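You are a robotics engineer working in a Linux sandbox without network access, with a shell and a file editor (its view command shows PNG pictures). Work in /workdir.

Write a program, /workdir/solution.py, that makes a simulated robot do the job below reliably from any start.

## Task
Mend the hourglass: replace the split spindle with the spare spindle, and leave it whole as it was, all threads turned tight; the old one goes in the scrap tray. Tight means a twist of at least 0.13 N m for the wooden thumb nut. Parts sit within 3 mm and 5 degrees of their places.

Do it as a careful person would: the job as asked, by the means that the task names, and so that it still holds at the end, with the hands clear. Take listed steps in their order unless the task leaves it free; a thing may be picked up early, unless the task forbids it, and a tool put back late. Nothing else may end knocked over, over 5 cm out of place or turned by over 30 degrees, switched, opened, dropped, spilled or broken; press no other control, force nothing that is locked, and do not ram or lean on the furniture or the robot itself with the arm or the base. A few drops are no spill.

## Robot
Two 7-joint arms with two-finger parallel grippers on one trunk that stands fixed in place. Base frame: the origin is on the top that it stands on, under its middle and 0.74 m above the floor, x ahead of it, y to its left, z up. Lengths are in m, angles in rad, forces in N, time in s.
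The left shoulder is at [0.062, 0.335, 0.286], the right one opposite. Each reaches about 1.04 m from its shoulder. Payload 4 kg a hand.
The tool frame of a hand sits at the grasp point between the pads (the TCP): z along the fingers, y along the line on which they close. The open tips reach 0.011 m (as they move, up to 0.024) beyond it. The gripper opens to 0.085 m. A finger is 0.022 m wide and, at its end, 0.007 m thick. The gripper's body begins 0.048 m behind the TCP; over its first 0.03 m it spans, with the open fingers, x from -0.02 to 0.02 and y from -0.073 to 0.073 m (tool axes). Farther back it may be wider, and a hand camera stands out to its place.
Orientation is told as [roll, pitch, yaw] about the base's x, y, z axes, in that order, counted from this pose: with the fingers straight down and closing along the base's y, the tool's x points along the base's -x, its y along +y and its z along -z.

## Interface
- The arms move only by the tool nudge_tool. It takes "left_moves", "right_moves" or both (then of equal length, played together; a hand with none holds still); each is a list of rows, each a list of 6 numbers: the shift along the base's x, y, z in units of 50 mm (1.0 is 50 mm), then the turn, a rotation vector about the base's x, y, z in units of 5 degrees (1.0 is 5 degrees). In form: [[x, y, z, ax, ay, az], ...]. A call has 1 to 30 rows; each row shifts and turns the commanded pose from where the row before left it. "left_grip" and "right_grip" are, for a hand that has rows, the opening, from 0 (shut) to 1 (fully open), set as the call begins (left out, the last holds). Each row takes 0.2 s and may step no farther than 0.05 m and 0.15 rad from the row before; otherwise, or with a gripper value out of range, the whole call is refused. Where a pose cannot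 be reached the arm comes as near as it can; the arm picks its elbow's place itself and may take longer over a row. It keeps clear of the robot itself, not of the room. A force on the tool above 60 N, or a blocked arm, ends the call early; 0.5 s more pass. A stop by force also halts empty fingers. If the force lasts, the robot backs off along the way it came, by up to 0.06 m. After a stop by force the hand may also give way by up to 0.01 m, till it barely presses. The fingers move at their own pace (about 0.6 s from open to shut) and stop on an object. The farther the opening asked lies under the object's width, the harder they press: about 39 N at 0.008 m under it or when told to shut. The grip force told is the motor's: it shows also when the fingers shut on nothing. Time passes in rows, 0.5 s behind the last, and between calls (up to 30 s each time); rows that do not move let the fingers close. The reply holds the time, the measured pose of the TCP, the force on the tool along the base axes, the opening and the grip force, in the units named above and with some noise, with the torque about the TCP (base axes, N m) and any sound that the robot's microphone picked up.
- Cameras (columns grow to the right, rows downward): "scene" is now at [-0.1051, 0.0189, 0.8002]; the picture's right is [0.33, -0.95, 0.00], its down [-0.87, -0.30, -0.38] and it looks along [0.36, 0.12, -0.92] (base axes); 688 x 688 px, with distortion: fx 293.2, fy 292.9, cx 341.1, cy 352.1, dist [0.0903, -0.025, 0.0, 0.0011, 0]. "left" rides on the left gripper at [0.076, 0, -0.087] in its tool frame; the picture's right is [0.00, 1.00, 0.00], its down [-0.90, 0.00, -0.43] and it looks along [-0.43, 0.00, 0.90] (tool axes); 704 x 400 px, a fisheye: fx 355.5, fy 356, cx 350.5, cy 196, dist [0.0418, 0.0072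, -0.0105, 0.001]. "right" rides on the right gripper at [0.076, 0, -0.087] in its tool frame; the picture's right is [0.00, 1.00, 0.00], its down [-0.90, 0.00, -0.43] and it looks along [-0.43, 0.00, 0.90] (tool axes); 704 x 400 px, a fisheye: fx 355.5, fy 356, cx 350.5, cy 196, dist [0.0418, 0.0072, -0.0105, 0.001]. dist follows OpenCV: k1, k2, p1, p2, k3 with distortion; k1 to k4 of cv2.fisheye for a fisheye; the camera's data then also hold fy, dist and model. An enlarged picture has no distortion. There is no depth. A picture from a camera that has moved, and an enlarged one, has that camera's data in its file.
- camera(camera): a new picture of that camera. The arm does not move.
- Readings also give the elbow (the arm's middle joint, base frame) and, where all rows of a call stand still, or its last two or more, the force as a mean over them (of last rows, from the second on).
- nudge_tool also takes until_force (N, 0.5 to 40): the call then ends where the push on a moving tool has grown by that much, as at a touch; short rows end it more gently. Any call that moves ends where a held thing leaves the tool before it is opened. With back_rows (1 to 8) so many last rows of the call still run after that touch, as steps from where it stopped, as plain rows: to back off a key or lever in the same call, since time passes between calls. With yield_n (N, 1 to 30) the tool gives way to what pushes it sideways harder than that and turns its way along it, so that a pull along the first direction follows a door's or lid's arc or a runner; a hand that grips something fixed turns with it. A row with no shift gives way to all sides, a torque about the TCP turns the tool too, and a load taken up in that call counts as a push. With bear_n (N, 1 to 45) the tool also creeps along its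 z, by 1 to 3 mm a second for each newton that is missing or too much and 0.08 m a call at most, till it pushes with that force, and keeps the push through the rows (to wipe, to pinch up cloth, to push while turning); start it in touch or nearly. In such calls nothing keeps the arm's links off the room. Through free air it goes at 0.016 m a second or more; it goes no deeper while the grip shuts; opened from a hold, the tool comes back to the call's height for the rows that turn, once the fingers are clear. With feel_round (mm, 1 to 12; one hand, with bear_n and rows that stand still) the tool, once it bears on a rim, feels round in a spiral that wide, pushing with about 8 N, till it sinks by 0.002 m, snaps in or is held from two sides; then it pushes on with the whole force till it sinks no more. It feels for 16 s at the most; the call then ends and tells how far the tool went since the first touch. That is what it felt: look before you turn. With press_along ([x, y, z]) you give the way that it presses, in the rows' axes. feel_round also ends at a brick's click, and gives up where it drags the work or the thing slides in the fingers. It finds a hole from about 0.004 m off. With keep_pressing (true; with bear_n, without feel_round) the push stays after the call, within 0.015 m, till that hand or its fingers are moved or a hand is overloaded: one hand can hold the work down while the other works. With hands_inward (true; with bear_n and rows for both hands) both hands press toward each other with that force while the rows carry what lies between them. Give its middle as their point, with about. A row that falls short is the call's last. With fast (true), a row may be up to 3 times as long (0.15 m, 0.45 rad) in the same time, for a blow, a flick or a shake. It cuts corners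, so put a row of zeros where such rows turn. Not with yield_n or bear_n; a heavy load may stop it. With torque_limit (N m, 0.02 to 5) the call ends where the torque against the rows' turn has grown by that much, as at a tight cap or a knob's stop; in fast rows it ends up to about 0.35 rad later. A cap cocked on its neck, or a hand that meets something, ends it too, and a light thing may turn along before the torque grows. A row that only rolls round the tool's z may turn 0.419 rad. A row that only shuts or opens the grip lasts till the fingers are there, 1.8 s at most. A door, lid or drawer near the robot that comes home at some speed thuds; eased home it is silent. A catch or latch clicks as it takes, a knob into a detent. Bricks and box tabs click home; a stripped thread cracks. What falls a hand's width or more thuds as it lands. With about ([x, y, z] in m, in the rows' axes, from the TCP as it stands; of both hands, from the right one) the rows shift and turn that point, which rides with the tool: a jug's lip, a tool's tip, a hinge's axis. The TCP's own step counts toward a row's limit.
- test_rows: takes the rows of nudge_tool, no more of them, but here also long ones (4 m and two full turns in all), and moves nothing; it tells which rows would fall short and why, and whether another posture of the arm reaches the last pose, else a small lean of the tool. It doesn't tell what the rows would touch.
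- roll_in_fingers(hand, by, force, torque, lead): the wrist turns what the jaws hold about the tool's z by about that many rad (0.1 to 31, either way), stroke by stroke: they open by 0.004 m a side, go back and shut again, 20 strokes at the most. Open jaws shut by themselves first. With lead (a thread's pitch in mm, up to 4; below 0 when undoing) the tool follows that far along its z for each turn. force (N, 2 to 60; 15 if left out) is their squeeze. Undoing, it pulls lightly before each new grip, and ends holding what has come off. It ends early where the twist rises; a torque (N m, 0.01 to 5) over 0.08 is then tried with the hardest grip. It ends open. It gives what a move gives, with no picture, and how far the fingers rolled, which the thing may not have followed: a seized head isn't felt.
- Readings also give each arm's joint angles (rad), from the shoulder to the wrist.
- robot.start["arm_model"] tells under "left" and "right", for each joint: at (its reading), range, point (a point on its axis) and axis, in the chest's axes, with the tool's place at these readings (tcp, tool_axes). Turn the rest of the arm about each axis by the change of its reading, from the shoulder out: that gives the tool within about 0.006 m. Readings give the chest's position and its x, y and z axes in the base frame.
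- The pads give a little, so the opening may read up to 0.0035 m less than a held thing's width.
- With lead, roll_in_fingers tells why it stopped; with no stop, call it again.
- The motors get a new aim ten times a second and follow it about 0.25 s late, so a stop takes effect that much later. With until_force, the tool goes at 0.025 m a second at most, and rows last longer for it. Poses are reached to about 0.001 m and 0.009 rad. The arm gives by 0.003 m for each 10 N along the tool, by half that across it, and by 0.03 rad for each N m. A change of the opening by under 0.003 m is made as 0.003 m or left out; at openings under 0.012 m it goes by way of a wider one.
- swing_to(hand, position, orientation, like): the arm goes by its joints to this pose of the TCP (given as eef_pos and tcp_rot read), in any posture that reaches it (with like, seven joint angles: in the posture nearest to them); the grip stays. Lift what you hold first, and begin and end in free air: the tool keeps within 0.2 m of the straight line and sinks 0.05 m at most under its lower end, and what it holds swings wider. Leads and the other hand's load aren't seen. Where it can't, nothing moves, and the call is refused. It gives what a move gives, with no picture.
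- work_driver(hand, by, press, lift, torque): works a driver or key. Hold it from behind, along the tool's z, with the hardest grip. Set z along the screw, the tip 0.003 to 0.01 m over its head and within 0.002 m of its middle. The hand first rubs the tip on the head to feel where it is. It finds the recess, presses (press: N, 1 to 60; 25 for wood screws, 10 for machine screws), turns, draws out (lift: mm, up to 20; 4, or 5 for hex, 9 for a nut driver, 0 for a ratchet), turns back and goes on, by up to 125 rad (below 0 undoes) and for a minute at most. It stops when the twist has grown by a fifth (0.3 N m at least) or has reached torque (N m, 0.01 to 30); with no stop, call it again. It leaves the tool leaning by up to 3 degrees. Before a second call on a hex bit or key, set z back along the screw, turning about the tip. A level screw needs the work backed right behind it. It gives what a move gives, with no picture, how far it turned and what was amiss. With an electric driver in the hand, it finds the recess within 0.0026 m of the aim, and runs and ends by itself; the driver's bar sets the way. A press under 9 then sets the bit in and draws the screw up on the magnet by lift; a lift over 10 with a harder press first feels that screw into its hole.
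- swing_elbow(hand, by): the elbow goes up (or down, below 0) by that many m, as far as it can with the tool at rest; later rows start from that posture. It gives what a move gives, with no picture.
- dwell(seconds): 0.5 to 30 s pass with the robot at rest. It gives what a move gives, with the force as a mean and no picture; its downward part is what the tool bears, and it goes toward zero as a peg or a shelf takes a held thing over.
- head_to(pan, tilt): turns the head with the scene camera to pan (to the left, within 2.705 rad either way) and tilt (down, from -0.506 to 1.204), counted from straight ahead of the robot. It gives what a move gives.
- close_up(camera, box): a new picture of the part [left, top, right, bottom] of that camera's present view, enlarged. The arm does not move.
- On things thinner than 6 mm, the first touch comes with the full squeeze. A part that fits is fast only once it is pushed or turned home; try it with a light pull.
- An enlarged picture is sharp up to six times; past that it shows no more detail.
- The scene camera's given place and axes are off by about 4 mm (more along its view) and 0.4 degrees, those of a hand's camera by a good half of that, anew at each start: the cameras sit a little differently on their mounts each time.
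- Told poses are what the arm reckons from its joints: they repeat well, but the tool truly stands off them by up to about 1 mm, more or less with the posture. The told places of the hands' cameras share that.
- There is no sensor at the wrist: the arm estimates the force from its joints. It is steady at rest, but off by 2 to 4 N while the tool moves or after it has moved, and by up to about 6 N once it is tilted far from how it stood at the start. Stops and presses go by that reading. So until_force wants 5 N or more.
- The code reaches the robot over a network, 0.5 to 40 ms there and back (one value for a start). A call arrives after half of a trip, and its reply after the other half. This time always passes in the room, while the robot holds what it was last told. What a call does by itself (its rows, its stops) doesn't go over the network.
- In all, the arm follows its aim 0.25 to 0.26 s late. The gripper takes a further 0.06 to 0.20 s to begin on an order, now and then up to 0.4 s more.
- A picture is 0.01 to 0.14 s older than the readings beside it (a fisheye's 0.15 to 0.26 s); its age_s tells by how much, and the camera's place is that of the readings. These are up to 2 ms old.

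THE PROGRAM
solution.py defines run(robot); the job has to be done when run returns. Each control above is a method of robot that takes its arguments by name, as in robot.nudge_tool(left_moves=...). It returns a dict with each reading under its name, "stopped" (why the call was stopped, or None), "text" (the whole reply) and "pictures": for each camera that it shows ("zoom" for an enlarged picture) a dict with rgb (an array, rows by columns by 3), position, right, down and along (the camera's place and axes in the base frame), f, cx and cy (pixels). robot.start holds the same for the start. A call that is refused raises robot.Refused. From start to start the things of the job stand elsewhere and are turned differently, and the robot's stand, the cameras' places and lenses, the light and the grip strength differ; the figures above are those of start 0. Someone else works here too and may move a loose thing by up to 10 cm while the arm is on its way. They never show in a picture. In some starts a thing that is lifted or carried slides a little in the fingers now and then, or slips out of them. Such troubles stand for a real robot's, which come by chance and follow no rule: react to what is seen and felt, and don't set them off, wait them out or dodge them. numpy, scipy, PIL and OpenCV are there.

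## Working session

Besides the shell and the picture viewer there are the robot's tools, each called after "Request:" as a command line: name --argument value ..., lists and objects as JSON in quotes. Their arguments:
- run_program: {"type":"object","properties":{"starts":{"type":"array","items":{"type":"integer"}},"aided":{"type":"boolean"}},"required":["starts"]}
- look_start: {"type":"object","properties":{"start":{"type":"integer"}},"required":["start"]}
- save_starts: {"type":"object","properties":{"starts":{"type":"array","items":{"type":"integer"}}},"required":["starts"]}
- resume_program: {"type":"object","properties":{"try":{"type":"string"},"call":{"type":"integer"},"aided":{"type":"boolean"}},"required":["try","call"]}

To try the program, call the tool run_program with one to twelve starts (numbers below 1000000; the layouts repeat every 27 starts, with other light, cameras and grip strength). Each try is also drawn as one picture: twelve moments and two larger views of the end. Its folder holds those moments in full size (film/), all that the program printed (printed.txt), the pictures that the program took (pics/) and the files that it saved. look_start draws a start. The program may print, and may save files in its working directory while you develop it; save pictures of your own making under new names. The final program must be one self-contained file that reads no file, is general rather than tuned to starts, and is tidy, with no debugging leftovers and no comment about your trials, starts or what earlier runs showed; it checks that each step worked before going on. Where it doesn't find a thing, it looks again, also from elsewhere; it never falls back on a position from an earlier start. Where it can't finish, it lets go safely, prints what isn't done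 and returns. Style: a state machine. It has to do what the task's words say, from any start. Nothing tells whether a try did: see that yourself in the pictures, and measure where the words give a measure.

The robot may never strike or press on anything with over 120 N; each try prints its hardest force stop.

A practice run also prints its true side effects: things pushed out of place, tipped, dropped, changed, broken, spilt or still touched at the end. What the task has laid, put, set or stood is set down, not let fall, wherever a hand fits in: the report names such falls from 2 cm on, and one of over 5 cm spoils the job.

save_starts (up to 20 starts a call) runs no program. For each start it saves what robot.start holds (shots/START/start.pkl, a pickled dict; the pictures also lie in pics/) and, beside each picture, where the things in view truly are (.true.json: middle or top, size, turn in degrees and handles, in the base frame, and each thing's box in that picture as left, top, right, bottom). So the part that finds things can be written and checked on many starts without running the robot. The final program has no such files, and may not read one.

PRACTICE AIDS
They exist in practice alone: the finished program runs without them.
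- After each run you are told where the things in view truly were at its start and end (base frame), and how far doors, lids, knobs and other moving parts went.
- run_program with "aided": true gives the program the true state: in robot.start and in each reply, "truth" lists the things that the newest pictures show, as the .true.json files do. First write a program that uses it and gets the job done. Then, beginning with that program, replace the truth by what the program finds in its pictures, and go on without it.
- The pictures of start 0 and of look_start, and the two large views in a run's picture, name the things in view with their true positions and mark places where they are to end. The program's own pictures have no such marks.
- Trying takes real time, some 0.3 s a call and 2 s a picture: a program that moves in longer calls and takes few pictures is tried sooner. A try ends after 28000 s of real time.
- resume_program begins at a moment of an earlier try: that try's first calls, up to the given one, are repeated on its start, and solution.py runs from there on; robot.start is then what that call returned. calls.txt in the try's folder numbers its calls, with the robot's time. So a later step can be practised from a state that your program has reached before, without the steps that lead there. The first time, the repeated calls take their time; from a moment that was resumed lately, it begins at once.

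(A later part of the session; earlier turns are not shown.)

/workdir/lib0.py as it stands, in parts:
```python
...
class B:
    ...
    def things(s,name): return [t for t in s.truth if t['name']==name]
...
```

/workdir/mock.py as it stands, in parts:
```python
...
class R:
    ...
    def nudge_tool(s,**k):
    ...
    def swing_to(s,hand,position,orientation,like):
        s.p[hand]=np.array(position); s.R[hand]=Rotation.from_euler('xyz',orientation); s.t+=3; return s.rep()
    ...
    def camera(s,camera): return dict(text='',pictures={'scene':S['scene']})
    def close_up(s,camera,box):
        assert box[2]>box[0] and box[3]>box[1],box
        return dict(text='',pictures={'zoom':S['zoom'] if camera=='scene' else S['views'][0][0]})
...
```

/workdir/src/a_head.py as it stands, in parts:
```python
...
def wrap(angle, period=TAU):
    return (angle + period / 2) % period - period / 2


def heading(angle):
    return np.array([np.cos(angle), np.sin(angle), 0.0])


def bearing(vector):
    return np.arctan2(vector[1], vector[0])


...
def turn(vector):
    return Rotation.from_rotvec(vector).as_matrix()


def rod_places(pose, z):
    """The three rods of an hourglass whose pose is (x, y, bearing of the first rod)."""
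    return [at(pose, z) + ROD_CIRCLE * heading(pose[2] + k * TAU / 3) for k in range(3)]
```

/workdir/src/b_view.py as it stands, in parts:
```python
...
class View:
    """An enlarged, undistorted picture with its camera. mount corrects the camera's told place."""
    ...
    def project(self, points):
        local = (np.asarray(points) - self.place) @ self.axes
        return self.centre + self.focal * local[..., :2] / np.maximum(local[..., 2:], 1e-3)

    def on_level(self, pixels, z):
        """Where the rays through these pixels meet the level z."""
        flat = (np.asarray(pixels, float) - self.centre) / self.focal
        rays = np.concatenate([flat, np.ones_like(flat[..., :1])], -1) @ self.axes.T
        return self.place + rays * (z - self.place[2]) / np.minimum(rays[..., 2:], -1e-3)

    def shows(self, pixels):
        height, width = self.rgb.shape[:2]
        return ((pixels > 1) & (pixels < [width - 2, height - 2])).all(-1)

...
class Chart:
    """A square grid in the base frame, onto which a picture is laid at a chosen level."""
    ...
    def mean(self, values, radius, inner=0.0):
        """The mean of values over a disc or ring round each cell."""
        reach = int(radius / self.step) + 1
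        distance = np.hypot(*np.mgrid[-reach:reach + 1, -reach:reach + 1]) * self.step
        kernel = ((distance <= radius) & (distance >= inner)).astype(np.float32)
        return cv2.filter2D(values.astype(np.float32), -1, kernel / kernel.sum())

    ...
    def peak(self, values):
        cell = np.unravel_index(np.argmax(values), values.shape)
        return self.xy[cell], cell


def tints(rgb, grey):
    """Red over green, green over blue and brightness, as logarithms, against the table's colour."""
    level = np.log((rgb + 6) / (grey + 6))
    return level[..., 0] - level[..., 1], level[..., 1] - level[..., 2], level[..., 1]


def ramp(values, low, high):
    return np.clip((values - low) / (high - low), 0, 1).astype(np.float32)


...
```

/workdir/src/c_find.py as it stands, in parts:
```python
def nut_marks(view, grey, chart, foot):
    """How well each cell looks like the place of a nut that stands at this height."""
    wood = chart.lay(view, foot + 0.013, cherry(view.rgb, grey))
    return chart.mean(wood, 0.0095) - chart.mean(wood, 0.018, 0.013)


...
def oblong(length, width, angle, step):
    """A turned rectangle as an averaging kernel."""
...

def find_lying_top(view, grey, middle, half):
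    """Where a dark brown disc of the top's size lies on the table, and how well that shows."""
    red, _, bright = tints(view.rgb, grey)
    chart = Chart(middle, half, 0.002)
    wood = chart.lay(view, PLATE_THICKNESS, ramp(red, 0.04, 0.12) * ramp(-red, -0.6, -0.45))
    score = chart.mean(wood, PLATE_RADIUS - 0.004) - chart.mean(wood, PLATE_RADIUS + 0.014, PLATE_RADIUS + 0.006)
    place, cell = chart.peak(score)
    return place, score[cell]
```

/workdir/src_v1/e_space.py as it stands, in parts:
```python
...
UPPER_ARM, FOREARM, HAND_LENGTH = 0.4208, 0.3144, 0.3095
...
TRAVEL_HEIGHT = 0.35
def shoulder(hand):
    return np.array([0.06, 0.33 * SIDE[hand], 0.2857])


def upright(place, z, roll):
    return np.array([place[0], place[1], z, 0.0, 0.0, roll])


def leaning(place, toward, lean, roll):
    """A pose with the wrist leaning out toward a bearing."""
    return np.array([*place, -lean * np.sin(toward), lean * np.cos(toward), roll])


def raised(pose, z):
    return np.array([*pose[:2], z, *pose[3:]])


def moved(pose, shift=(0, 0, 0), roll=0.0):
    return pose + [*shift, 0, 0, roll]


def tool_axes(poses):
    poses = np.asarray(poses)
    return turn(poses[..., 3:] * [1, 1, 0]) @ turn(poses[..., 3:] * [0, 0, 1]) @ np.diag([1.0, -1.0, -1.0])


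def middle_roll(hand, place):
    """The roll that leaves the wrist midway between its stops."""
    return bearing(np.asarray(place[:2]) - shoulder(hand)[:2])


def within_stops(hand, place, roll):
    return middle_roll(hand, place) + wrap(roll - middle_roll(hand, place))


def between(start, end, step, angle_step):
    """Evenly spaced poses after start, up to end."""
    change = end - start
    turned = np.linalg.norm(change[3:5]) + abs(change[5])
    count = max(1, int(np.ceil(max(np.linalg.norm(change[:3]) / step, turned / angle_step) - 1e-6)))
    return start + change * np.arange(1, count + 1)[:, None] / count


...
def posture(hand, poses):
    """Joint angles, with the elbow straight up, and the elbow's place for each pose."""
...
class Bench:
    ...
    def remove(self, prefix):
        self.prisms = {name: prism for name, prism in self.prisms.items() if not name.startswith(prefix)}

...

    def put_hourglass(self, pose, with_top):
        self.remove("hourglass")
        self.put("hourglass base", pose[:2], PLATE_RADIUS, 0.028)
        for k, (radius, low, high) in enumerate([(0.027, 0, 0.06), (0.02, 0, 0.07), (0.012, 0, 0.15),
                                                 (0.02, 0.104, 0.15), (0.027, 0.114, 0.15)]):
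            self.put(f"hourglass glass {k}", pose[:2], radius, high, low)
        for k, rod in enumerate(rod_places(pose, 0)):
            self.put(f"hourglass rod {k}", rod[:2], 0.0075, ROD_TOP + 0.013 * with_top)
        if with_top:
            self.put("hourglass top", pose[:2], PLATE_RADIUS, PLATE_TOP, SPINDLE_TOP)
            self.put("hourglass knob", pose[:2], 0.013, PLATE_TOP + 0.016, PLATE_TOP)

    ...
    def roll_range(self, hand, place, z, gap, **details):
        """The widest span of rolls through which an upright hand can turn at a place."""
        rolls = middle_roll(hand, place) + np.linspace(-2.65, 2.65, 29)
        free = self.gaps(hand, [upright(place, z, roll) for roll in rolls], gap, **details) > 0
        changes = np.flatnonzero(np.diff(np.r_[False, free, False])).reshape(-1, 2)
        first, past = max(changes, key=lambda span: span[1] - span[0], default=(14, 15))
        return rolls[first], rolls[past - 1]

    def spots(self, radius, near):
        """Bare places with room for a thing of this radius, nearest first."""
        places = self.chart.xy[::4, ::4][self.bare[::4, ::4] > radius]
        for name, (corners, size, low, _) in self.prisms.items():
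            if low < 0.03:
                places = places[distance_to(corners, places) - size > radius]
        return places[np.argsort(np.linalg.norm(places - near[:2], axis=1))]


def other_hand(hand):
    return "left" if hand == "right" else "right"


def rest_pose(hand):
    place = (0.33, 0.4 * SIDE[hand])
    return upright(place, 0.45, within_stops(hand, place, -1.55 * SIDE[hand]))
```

```bash
cd /workdir; python3 - <<'E'
s=open('src/e_space.py').read()
s=s.replace('''    def spots(self, radius, near):''','''    def grip_at(self, hand, place, z, gap, roll, **details):
        """The roomiest upright pose at a place, as near this roll as may be, and its room."""
        poses = np.array([upright(place, z, middle_roll(hand, place) + turned) for turned in np.linspace(-2.5, 2.5, 15)])
        gaps = np.minimum(self.gaps(hand, poses, gap, **details), 0.02)
        best = np.argmax(gaps - 0.001 * abs(poses[:, 5] - roll))
        return poses[best], gaps[best]

    def spots(self, radius, near):''')
s=s.replace('''    def put_hourglass(self, pose, with_top):
        self.remove("hourglass")
''','''    def put_hourglass(self, pose, with_top=True):
        self.remove("hourglass")
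''')
open('src/e_space.py','w').write(s)
s=open('src/c_find.py').read()
a=s.index('def find_lying_top')
s=s[:a]+'''def find_lying_top(view, grey, near):
    """Where a dark brown disc of the top's size lies on the table, and how well that shows."""
    red, _, _ = tints(view.rgb, grey)
    chart = Chart(near, 0.2, 0.002)
    wood = chart.lay(view, PLATE_THICKNESS, ramp(red, 0.04, 0.12) * ramp(-red, -0.6, -0.45))
    score = chart.mean(wood, PLATE_RADIUS - 0.004) - chart.mean(wood, PLATE_RADIUS + 0.014, PLATE_RADIUS + 0.006)
    place, cell = chart.peak(score - np.linalg.norm(chart.xy - near[:2], axis=2))
    return place, score[cell]


def find_lying_nut(view, grey, near, others):
    """Where a nut stands on the table, and how well that shows. others lists (place, radius, height) of what it is not."""
    chart = Chart(near, 0.3, 0.0015)
    score = nut_marks(view, grey, chart, 0.0)
    for place, radius, height in others:
        for shadow in view.on_level(view.project([at(place, z) for z in np.linspace(0, height, 8)]), 0.013):
            score[np.linalg.norm(chart.xy - shadow[:2], axis=2) < radius] = -1
    place, cell = chart.peak(score - np.linalg.norm(chart.xy - near[:2], axis=2))
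    return place, score[cell]


def tray_filling(view, grey, tray):
    """The share of the tray's floor that something covers."""
    red, yellow, _ = tints(view.rgb, grey)
    chart = Chart(tray, 0.1, 0.002)
    other = chart.lay(view, 0.01, ramp(yellow - red, -0.3, -0.2))
    return cv2.filter2D(other, -1, oblong(0.14, 0.08, tray[2], chart.step))[50, 50]
'''
open('src/c_find.py','w').write(s)
E
cat > src/f_plan.py <<'E'


# ---------------------------------------------------------------- plans

# The TCP's height over a gripped nut's foot, the top's upper face and the spindles' upper ends.
NUT_GRIP, KNOB_GRIP, SPARE_GRIP, SPLIT_GRIP = 0.027, 0.0265, -0.008, 0.009
# The TCP's heights for looking at the hourglass and the lying top, and for carrying things.
LOOK_HEIGHT, TOP_LOOK_HEIGHT, CARRY_HEIGHT, SPINDLE_CARRY_HEIGHT = 0.225, 0.078, 0.235, 0.32
# Openings of the fingers.
NUT_WIDTH, NUT_LIGHT, NUT_CLEAR = 0.0212, 0.018, 0.034
SPINDLE_WIDTH, SPINDLE_LIGHT, SPINDLE_CLEAR = 0.0143, 0.011, 0.028
KNOB_WIDTH, KNOB_CLEAR = 0.0255, 0.04
SHUT, OPEN = 0.0, 0.085
# Balls in the tool frame that cover a held part.
NUT_LOAD = [(0, 0, 0.016, 0.014)]
TOP_LOAD = [(*(0.052 * heading(a))[:2], 0.032, 0.014) for a in np.arange(16) * TAU / 16]
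SPINDLE_LOAD = [(0, 0, z, 0.012) for z in np.linspace(0.03, 0.12, 6)]


def best_of(plans):
    return max(filter(None, plans), key=lambda plan: plan["merit"], default=None)


def carry_path(start, end, height):
    return [start, raised(start, height), raised(end, height), end]


def stroke_range(bench, hand, rod, other):
    return bench.roll_range(hand, rod, PLATE_TOP + NUT_GRIP, NUT_CLEAR, other=other, ignore=["hourglass"])


def hold_path(rod, toward, lean, hand):
    """From travel height to a slanted grip on a spindle's waist, with the camera underneath."""
    waist = at(rod, 0.075)
    pose = leaning(waist, toward, lean, within_stops(hand, waist + 0.25 * heading(toward), toward))
    back = -tool_axes(pose)[:, 2]
    ready = moved(pose, 0.075 * back + 0.02 * heading(toward))
    return [raised(ready, TRAVEL_HEIGHT), ready, moved(pose, 0.045 * back), moved(pose, 0.013 * back)]


def hold_options(bench, helper, glass):
    """The best few ways (merit, rod, path) to a grip on a spindle that leave the other hand room at the other rods."""
    worker, rods, options = other_hand(helper), rod_places(glass, 0), []
    for k, offset, lean in itertools.product(range(3), np.radians(np.arange(-48, 49, 6)), np.radians([44, 52, 60])):
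        path = hold_path(rods[k], glass[2] + k * TAU / 3 + offset, lean, helper)
        if bench.gaps(helper, path, SPINDLE_CLEAR, ignore=[f"hourglass rod {k}"]).min() > 0:
            room = bench.room(helper, path, SPINDLE_CLEAR, other=rest_pose(worker), ignore=[f"hourglass rod {k}"])
            far_room = bench.room(helper, path, SPINDLE_CLEAR, ignore=["hourglass"])
            if room > 0:
                merit = 20 * min(far_room, 0.03) + 60 * min(room, 0.004) - 0.5 * offset ** 2 - abs(lean - 0.9)
                options.append((merit, k, path))
    for merit, k, path in sorted(options, key=lambda option: -option[0])[:10]:
        spans = [np.ptp(stroke_range(bench, worker, rod, path[-1])) for rod in rods[:k] + rods[k + 1:]]
        if min(spans) > 1.2:
            yield merit + 0.2 * np.mean(spans), k, path


def plan_hold(bench, glass, home, nuts):
    """How one hand steadies the hourglass by a spindle while the other turns the nuts of the other two rods.

    nuts maps each nut that is still to be turned to its place on the table, or to None. The plan's spin is the
    angle by which the hourglass has to be turned first; home is the bearing at which it belongs.
    """
    plans = []
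    for twist in (0, 0.35, -0.35, 0.7, -0.7, 1.05):
        bench.put_hourglass(glass + [0, 0, twist])
        for helper in SIDE:
            for merit, rod, path in hold_options(bench, helper, glass + [0, 0, twist]):
                reached = {k for k, spot in nuts.items() if spot is None or bench.grip_at(
                    other_hand(helper), spot, NUT_GRIP, NUT_CLEAR, 0, other=path[-1], ignore=[f"nut {k}"])[1] > 0.002}
                for third in (0, 1, -1):
                    spin, served = wrap(twist + third * TAU / 3), reached - {(rod - third) % 3}
                    bother = 0.4 * (abs(spin) > 0.1) + 0.2 * (abs(wrap(glass[2] + spin - home)) > 0.2)
                    if served:
                        plans.append(dict(merit=merit + 2 * len(served) - bother, hand=helper, rod=rod, path=path,
                                          spin=spin, nuts=served))
        if plans:
            break
    bench.put_hourglass(glass)
    return best_of(plans)


def plan_turning(bench, hand, glass, angle):
    """The grip on the knob with which a hand turns the hourglass by this angle, or as far as it can."""
    low, high = bench.roll_range(hand, glass, PLATE_TOP + KNOB_GRIP, KNOB_CLEAR, other=rest_pose(other_hand(hand)),
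                                 ignore=["hourglass"])
    angle = np.clip(angle, low - high, high - low)
    if high > low:
        return dict(merit=high - low + np.linalg.norm(glass[:2] - shoulder(hand)[:2]), hand=hand, angle=angle,
                    grip=upright(glass, PLATE_TOP + KNOB_GRIP, (low + high - angle) / 2))
    return None


def plan_parking(bench, hand, start, radius, grip_height, load, other):
    """The path that takes a gripped part from start to a bare spot."""
    for margin in (0.018, 0.006):
        for spot in bench.spots(radius + margin / 3, start):
            end, room = bench.grip_at(hand, spot, grip_height, KNOB_CLEAR, start[5], other=other)
            path = carry_path(start, end, CARRY_HEIGHT)
            if room > margin and bench.room(hand, path[2:], KNOB_CLEAR, other=other, load=load) > margin \
                    and bench.room(hand, path[1:3], KNOB_WIDTH, other=other, load=load) > 0:
                return dict(merit=10 * margin - np.linalg.norm(spot - start[:2]), hand=hand, path=path)
    return None


def plan_lifting(bench, hand, glass):
    """The path that takes the top by its knob to a bare spot."""
    other = rest_pose(other_hand(hand))
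    grip, room = bench.grip_at(hand, glass, PLATE_TOP + KNOB_GRIP, KNOB_CLEAR, middle_roll(hand, glass), other=other,
                               ignore=["hourglass"])
    if room > 0:
        return plan_parking(bench, hand, grip, PLATE_RADIUS + 0.003, PLATE_THICKNESS + KNOB_GRIP, TOP_LOAD, other)
    return None


def plan_capping(bench, hand, glass, top):
    """The grip on the lying top's knob and the pose in which the top is back on its rods."""
    plans, details = [], dict(other=rest_pose(other_hand(hand)), ignore=["top", "hourglass"])
    for roll in middle_roll(hand, top) + np.linspace(-2.6, 2.6, 27):
        grip = upright(top, PLATE_THICKNESS + KNOB_GRIP, roll)
        seat = upright(glass, PLATE_TOP + KNOB_GRIP, within_stops(hand, glass, roll + glass[2] - top[2]))
        room = min(bench.room(hand, carry_path(grip, seat, CARRY_HEIGHT), KNOB_CLEAR, load=TOP_LOAD, **details),
                   bench.gaps(hand, raised(grip, TOP_LOOK_HEIGHT), OPEN, **details)[0])
        if room > 0:
            merit = min(room, 0.02) - 0.002 * abs(seat[5] - roll) - 0.001 * abs(seat[5] - middle_roll(hand, glass))
            plans.append(dict(merit=merit, hand=hand, grip=grip, seat=seat))
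    return best_of(plans)


def spindle_grips(bench, hand, glass, k, z):
    """Upright grips on the head of spindle k that keep the fingers off the glass, the squarest first."""
    rod, options = rod_places(glass, 0)[k], []
    for side, offset in itertools.product((0, np.pi), (0, -0.25, 0.25)):
        grip = upright(rod, z, within_stops(hand, rod, glass[2] + k * TAU / 3 + side + offset))
        if bench.room(hand, [raised(grip, TRAVEL_HEIGHT), grip], SPINDLE_CLEAR, other=rest_pose(other_hand(hand)),
                      ignore=[f"hourglass rod {k}"]) > 0:
            options.append((abs(offset) + 0.05 * abs(grip[5] - middle_roll(hand, rod)), grip))
    return [grip for _, grip in sorted(options, key=lambda option: option[0])]


def lay_path(tray, toward, lean, roll):
    """Poses that set a spindle's foot in the tray and let it swivel in the fingers until it lies."""
    hinge = SPLIT_GRIP + 0.006
    length = SPINDLE_LENGTH - 0.006
    foot = at(tray, 0.009) - 0.056 * heading(toward)
    poses = []
    for share in np.linspace(0, 1, 9):
        slope = lean + share * (np.radians(86.5) - lean)
        head = foot + length * (np.sin(slope) * heading(toward) + np.cos(slope) * UP)
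        pose = leaning(head, toward, lean * (1 - share), roll)
        poses.append(moved(pose, -hinge * tool_axes(pose)[:, 2]))
    return poses


def plan_laying(bench, hand, start, tray):
    """With a spindle in the hand: the ways from start to over the tray, on down to it, and through the laying."""
    plans, details = [], dict(other=rest_pose(other_hand(hand)), ignore=["tray"])
    for toward in tray[2] + np.add.outer((0, np.pi), (0, -0.3, 0.3)).ravel():
        for side, lean in itertools.product((0, np.pi), (0.7, 0.56, 0.44)):
            roll = within_stops(hand, tray, toward + side)
            laying = lay_path(tray, toward, lean, roll)
            carry = carry_path(start, upright(tray, 0.25, roll), SPINDLE_CARRY_HEIGHT)[1:]
            descent = [raised(laying[0], 0.2), moved(laying[0], 0.012 * UP)]
            room = bench.room(hand, laying + [raised(laying[-1], TRAVEL_HEIGHT)], SPINDLE_CLEAR, **details)
            if room > 0:
                room = min(room, bench.room(hand, carry + descent, SPINDLE_WIDTH, load=SPINDLE_LOAD, **details))
            if room > 0:
                merit = min(room, 0.02) + 0.08 * lean - 0.001 * abs(roll - start[5]) - 0.02 * abs(np.sin(toward - tray[2]))
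                plans.append(dict(merit=merit, carry=carry, descent=descent, laying=laying))
    return best_of(plans)


def plan_pulling(bench, hand, glass, k, tray):
    """A grip on the split spindle with which the hand can also lay it in the tray."""
    for grip in spindle_grips(bench, hand, glass, k, SPINDLE_TOP + SPLIT_GRIP)[:3]:
        laying = plan_laying(bench, hand, grip, tray)
        if laying:
            return dict(merit=laying["merit"], hand=hand, grip=grip)
    return None


def plan_fetching(bench, hand, glass, k, spare):
    """The grip on the spare in its block and the grip with which it ends on rod k."""
    plans, details = [], dict(other=rest_pose(other_hand(hand)), ignore=["spare"])
    for seat in spindle_grips(bench, hand, glass, k, SPINDLE_TOP + SPARE_GRIP)[:3]:
        for roll in middle_roll(hand, spare) + np.linspace(-2.6, 2.6, 27):
            grip = upright(spare, SPARE_TOP + SPARE_GRIP, roll)
            path = carry_path(grip, seat, SPINDLE_CARRY_HEIGHT)
            room = min(bench.room(hand, path[:2], NUT_CLEAR, **details),
                       bench.room(hand, path[1:3], SPINDLE_WIDTH, load=SPINDLE_LOAD, **details))
            if room > 0:
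                plans.append(dict(merit=min(room, 0.02) - 0.002 * abs(roll - seat[5]), hand=hand, grip=grip, seat=seat))
        if plans:
            break
    return best_of(plans)
E
cat > src/g_arm.py <<'E'


# ---------------------------------------------------------------- one arm

class Trouble(Exception):
    """A step did not work."""


class Arm:
    """Moves one arm, keeps track of its commanded pose and takes pictures with its camera."""

    CAMERA_PLACE = np.array([0.076, 0.0, -0.087])
    CAMERA_AXES = np.array([[0.0, 1.0, 0.0], [-0.9, 0.0, -0.43], [-0.43, 0.0, 0.9]]).T
    SMALLEST_SHIFT = 0.0002

    def __init__(self, robot, hand):
        self.robot, self.hand = robot, hand
        self.reply = robot.start
        self.aim = self.pose()
        self.mount = np.zeros(6)
        self.grey = None            # the table's colour to this camera
        self.put_back = None        # the pose in which the carried part can be let go of

    # ---- readings

    def read(self, name):
        return np.array(self.reply[f"{self.hand}_{name}"], float)

    def axes(self):
        return Rotation.from_euler("xyz", self.read("tcp_rot")).as_matrix() @ np.diag([-1.0, 1.0, -1.0])

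    def point(self, offset=(0, 0, 0)):
        """Where a point of the tool frame is."""
        return self.read("eef_pos") + self.axes() @ offset

    def in_fingers(self, point):
        """A point of a gripped part in the tool frame; the fingers have centred it between them."""
        return (point - self.point()) @ self.axes() * [1, 0, 1]

    def pose(self):
        axes = self.axes()
        hinge = np.cross(UP, -axes[:, 2])
        lean = hinge * np.arctan2(np.linalg.norm(hinge), -axes[2, 2]) / max(np.linalg.norm(hinge), 1e-9)
        wound = middle_roll(self.hand, self.point((0, 0, -HAND_LENGTH))) - SIDE[self.hand] * self.read("joint angles")[6]
        return np.array([*self.point(), *lean[:2], wound + wrap(bearing(turn(lean).T @ axes[:, 0]) - wound)])

    def gap(self):
        return float(self.read("finger_gap"))

    def is_holding(self):
        return self.gap() > 0.006 and self.read("gripper_force") > 5

    # ---- moves

    def swing(self, pose):
        """Goes by the joints to a pose in free air, into the posture that the plans assume."""
        orientation = Rotation.from_matrix(tool_axes(pose) @ np.diag([-1.0, 1.0, -1.0])).as_euler("xyz")
        self.reply = self.robot.swing_to(hand=self.hand, position=pose[:3].tolist(), orientation=orientation.tolist(),
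                                         like=posture(self.hand, pose[None])[0][0].tolist())
        self.aim = pose.copy()
        if self.reply["stopped"]:
            self.aim = self.pose()
            raise Trouble(f"the {self.hand} arm was stopped ({self.reply['stopped']})")

    def follow(self, poses, grip=None, force=None):
        """One row for each pose. With a force, a touch ends the (straight) move; returns whether one did."""
        poses = np.reshape(poses, (-1, 6))
        for first in range(0, len(poses), 30):
            path = np.vstack([self.aim, poses[first:first + 30]])
            for before, pose in zip(path, path[1:]):
                if np.linalg.norm(pose[:3] - before[:3]) < self.SMALLEST_SHIFT:
                    pose[:3] = before[:3]
            axes = tool_axes(path)
            turns = Rotation.from_matrix(axes[1:] @ axes[:-1].transpose(0, 2, 1)).as_rotvec()
            rows = np.hstack([np.diff(path[:, :3], axis=0) / 0.05, np.degrees(turns) / 5]).round(6)
            orders = {f"{self.hand}_moves": rows.tolist()}
            if grip is not None and first == 0:
                orders[f"{self.hand}_grip"] = min(grip / OPEN, 1.0)
            if force is not None:
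                orders["until_force"] = force
            self.reply = self.robot.nudge_tool(**orders)
            self.aim = path[-1]
            if "as much as was asked" in (self.reply["stopped"] or ""):
                way = path[-1] - path[0]
                self.aim = path[0] + way * (way[:3] @ (self.point() - path[0, :3])) / max(way[:3] @ way[:3], 1e-9)
                return True
            if self.reply["stopped"]:
                self.aim = self.pose()
                raise Trouble(f"the {self.hand} arm was stopped ({self.reply['stopped']})")
        return False

    def glide(self, *corners, step=0.03, grip=None, force=None):
        """Goes through poses in straight lines."""
        legs = [between(a, b, step, 0.13) for a, b in zip((self.aim, *corners), corners)]
        return self.follow(np.vstack([pose for leg in legs for pose in (leg, leg[-1:])]), grip, force)

    def reach(self, *corners, grip=None):
        """Glides through free air and makes sure of having arrived."""
        self.glide(*corners, grip=grip)
        for attempt in range(4):
            miss = abs(self.pose() - corners[-1])
            if miss[:3].max() < 0.002 + 0.0007 * attempt and miss[3:].max() < 0.02 + 0.007 * attempt:
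                return
            if attempt:
                self.aim = self.pose()
            self.glide(corners[-1])
        raise Trouble(f"the {self.hand} hand does not reach its place")

    def grip(self, gap):
        self.follow([self.aim, self.aim], gap)

    def twist(self, end, grip):
        """Sets the fingers, then rolls the wrist."""
        self.follow(np.vstack([self.aim, self.aim, between(self.aim, end, 0.01, 0.19)]), grip)

    def rise(self, z=TRAVEL_HEIGHT):
        if self.aim[2] < z - 0.005:
            self.glide(raised(self.aim, z))

    def travel(self, pose, grip):
        """With an empty hand: across at a safe height and straight down to a pose."""
        change = abs(pose - self.aim)
        if self.aim[2] < LOOK_HEIGHT - 0.005 or np.hypot(*change[:2]) > 0.06 or change[3:].max() > 0.1:
            self.rise()
            self.swing(raised(pose, max(pose[2], TRAVEL_HEIGHT)))
        self.reach(raised(pose, max(pose[2], self.aim[2])), pose, grip=grip)

    def rest(self):
        if np.linalg.norm(self.aim[:3] - rest_pose(self.hand)[:3]) > 0.01:
            self.rise()
            self.swing(rest_pose(self.hand))

    def line_up(self, target, z, tip=(0, 0, 0), roll=None):
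        """Steers a point of the tool over the target, and comes down to z in ever smaller stages."""
        for height in (max(self.aim[2] - z, 0.005), 0.005, 0.003, 0.002, 0.001, 0.0):
            miss = at(target, 0) - at(self.point(tip), 0)
            twist = 0.0 if roll is None else wrap(roll - self.pose()[5])
            if np.linalg.norm(miss) < 0.0004 and abs(twist) < 0.005:
                if height < 0.004:
                    break
                if height > 0.005:
                    continue
            share = 1.0 if height > 0.005 else 0.7
            self.glide(raised(moved(self.aim, share * miss, share * twist), z + height), step=0.01)
        if self.aim[2] > z + self.SMALLEST_SHIFT:
            self.glide(raised(self.aim, z))

    def feel_down(self, z):
        """Lowers the hand toward z till something bears it; returns whether anything does."""
        touched = self.follow(between(self.aim, raised(self.aim, z), 0.001, 0.1), force=5)
        return touched or self.point()[2] > z + 0.0015

    def pull_up(self, height, step=0.003):
        """Lifts what is gripped; returns whether it came without a fight."""
        return not self.glide(moved(self.aim, height * UP), step=step, force=12)

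    def pick(self, place, z, width, grip=SHUT):
        self.line_up(place, z)
        self.grip(grip)
        self.check_grip(width)

    def check_grip(self, width):
        if abs(self.gap() - width) > 0.003 or not self.is_holding():
            raise Trouble(f"the {self.hand} fingers do not hold the part")

    def set_down(self, height):
        """Carries the held part at this height to its resting place, feels for the ground and lets go."""
        place = self.put_back
        self.reach(*carry_path(self.aim, place, height)[1:3], moved(place, 0.012 * UP))
        if not self.feel_down(place[2] - 0.009):
            raise Trouble("no ground is felt under the part")
        self.put_back = None
        self.grip(self.gap() + 0.014)

    # ---- pictures

    def look(self, middle, half):
        """An enlarged picture that reaches about half (m) round a point."""
        self.follow([self.aim])
        lens = self.robot.start["pictures"][self.hand]
        local = (middle - self.point(self.CAMERA_PLACE)) @ self.axes() @ self.CAMERA_AXES
        off_axis = np.arctan2(np.hypot(*local[:2]), local[2])
        pixel = np.array([lens["cx"], lens["cy"]]) + lens["f"] * off_axis * local[:2] / max(np.hypot(*local[:2]), 1e-6)
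        size = np.array(lens["rgb"].shape[1::-1])
        reach = min(lens["f"] * np.arctan(half / np.linalg.norm(local)), size[1] / 2)
        pixel = np.clip(pixel, reach, size - reach)
        reply = self.robot.close_up(camera=self.hand, box=[int(v) for v in (*(pixel - reach), *(pixel + reach))])
        return View(reply["pictures"]["zoom"], self.mount)

    def looks(self, middle, half):
        """Pictures of a point: one from here and, for as long as more are asked for, others from elsewhere."""
        start = self.aim
        yield self.look(middle, half)
        for lift, ahead in ((0.012, -0.01), (0.03, 0.008)):
            self.reach(moved(start, lift * UP + ahead * heading(start[5])))
            yield self.look(middle, half)
E
```

```text
(no output)
```

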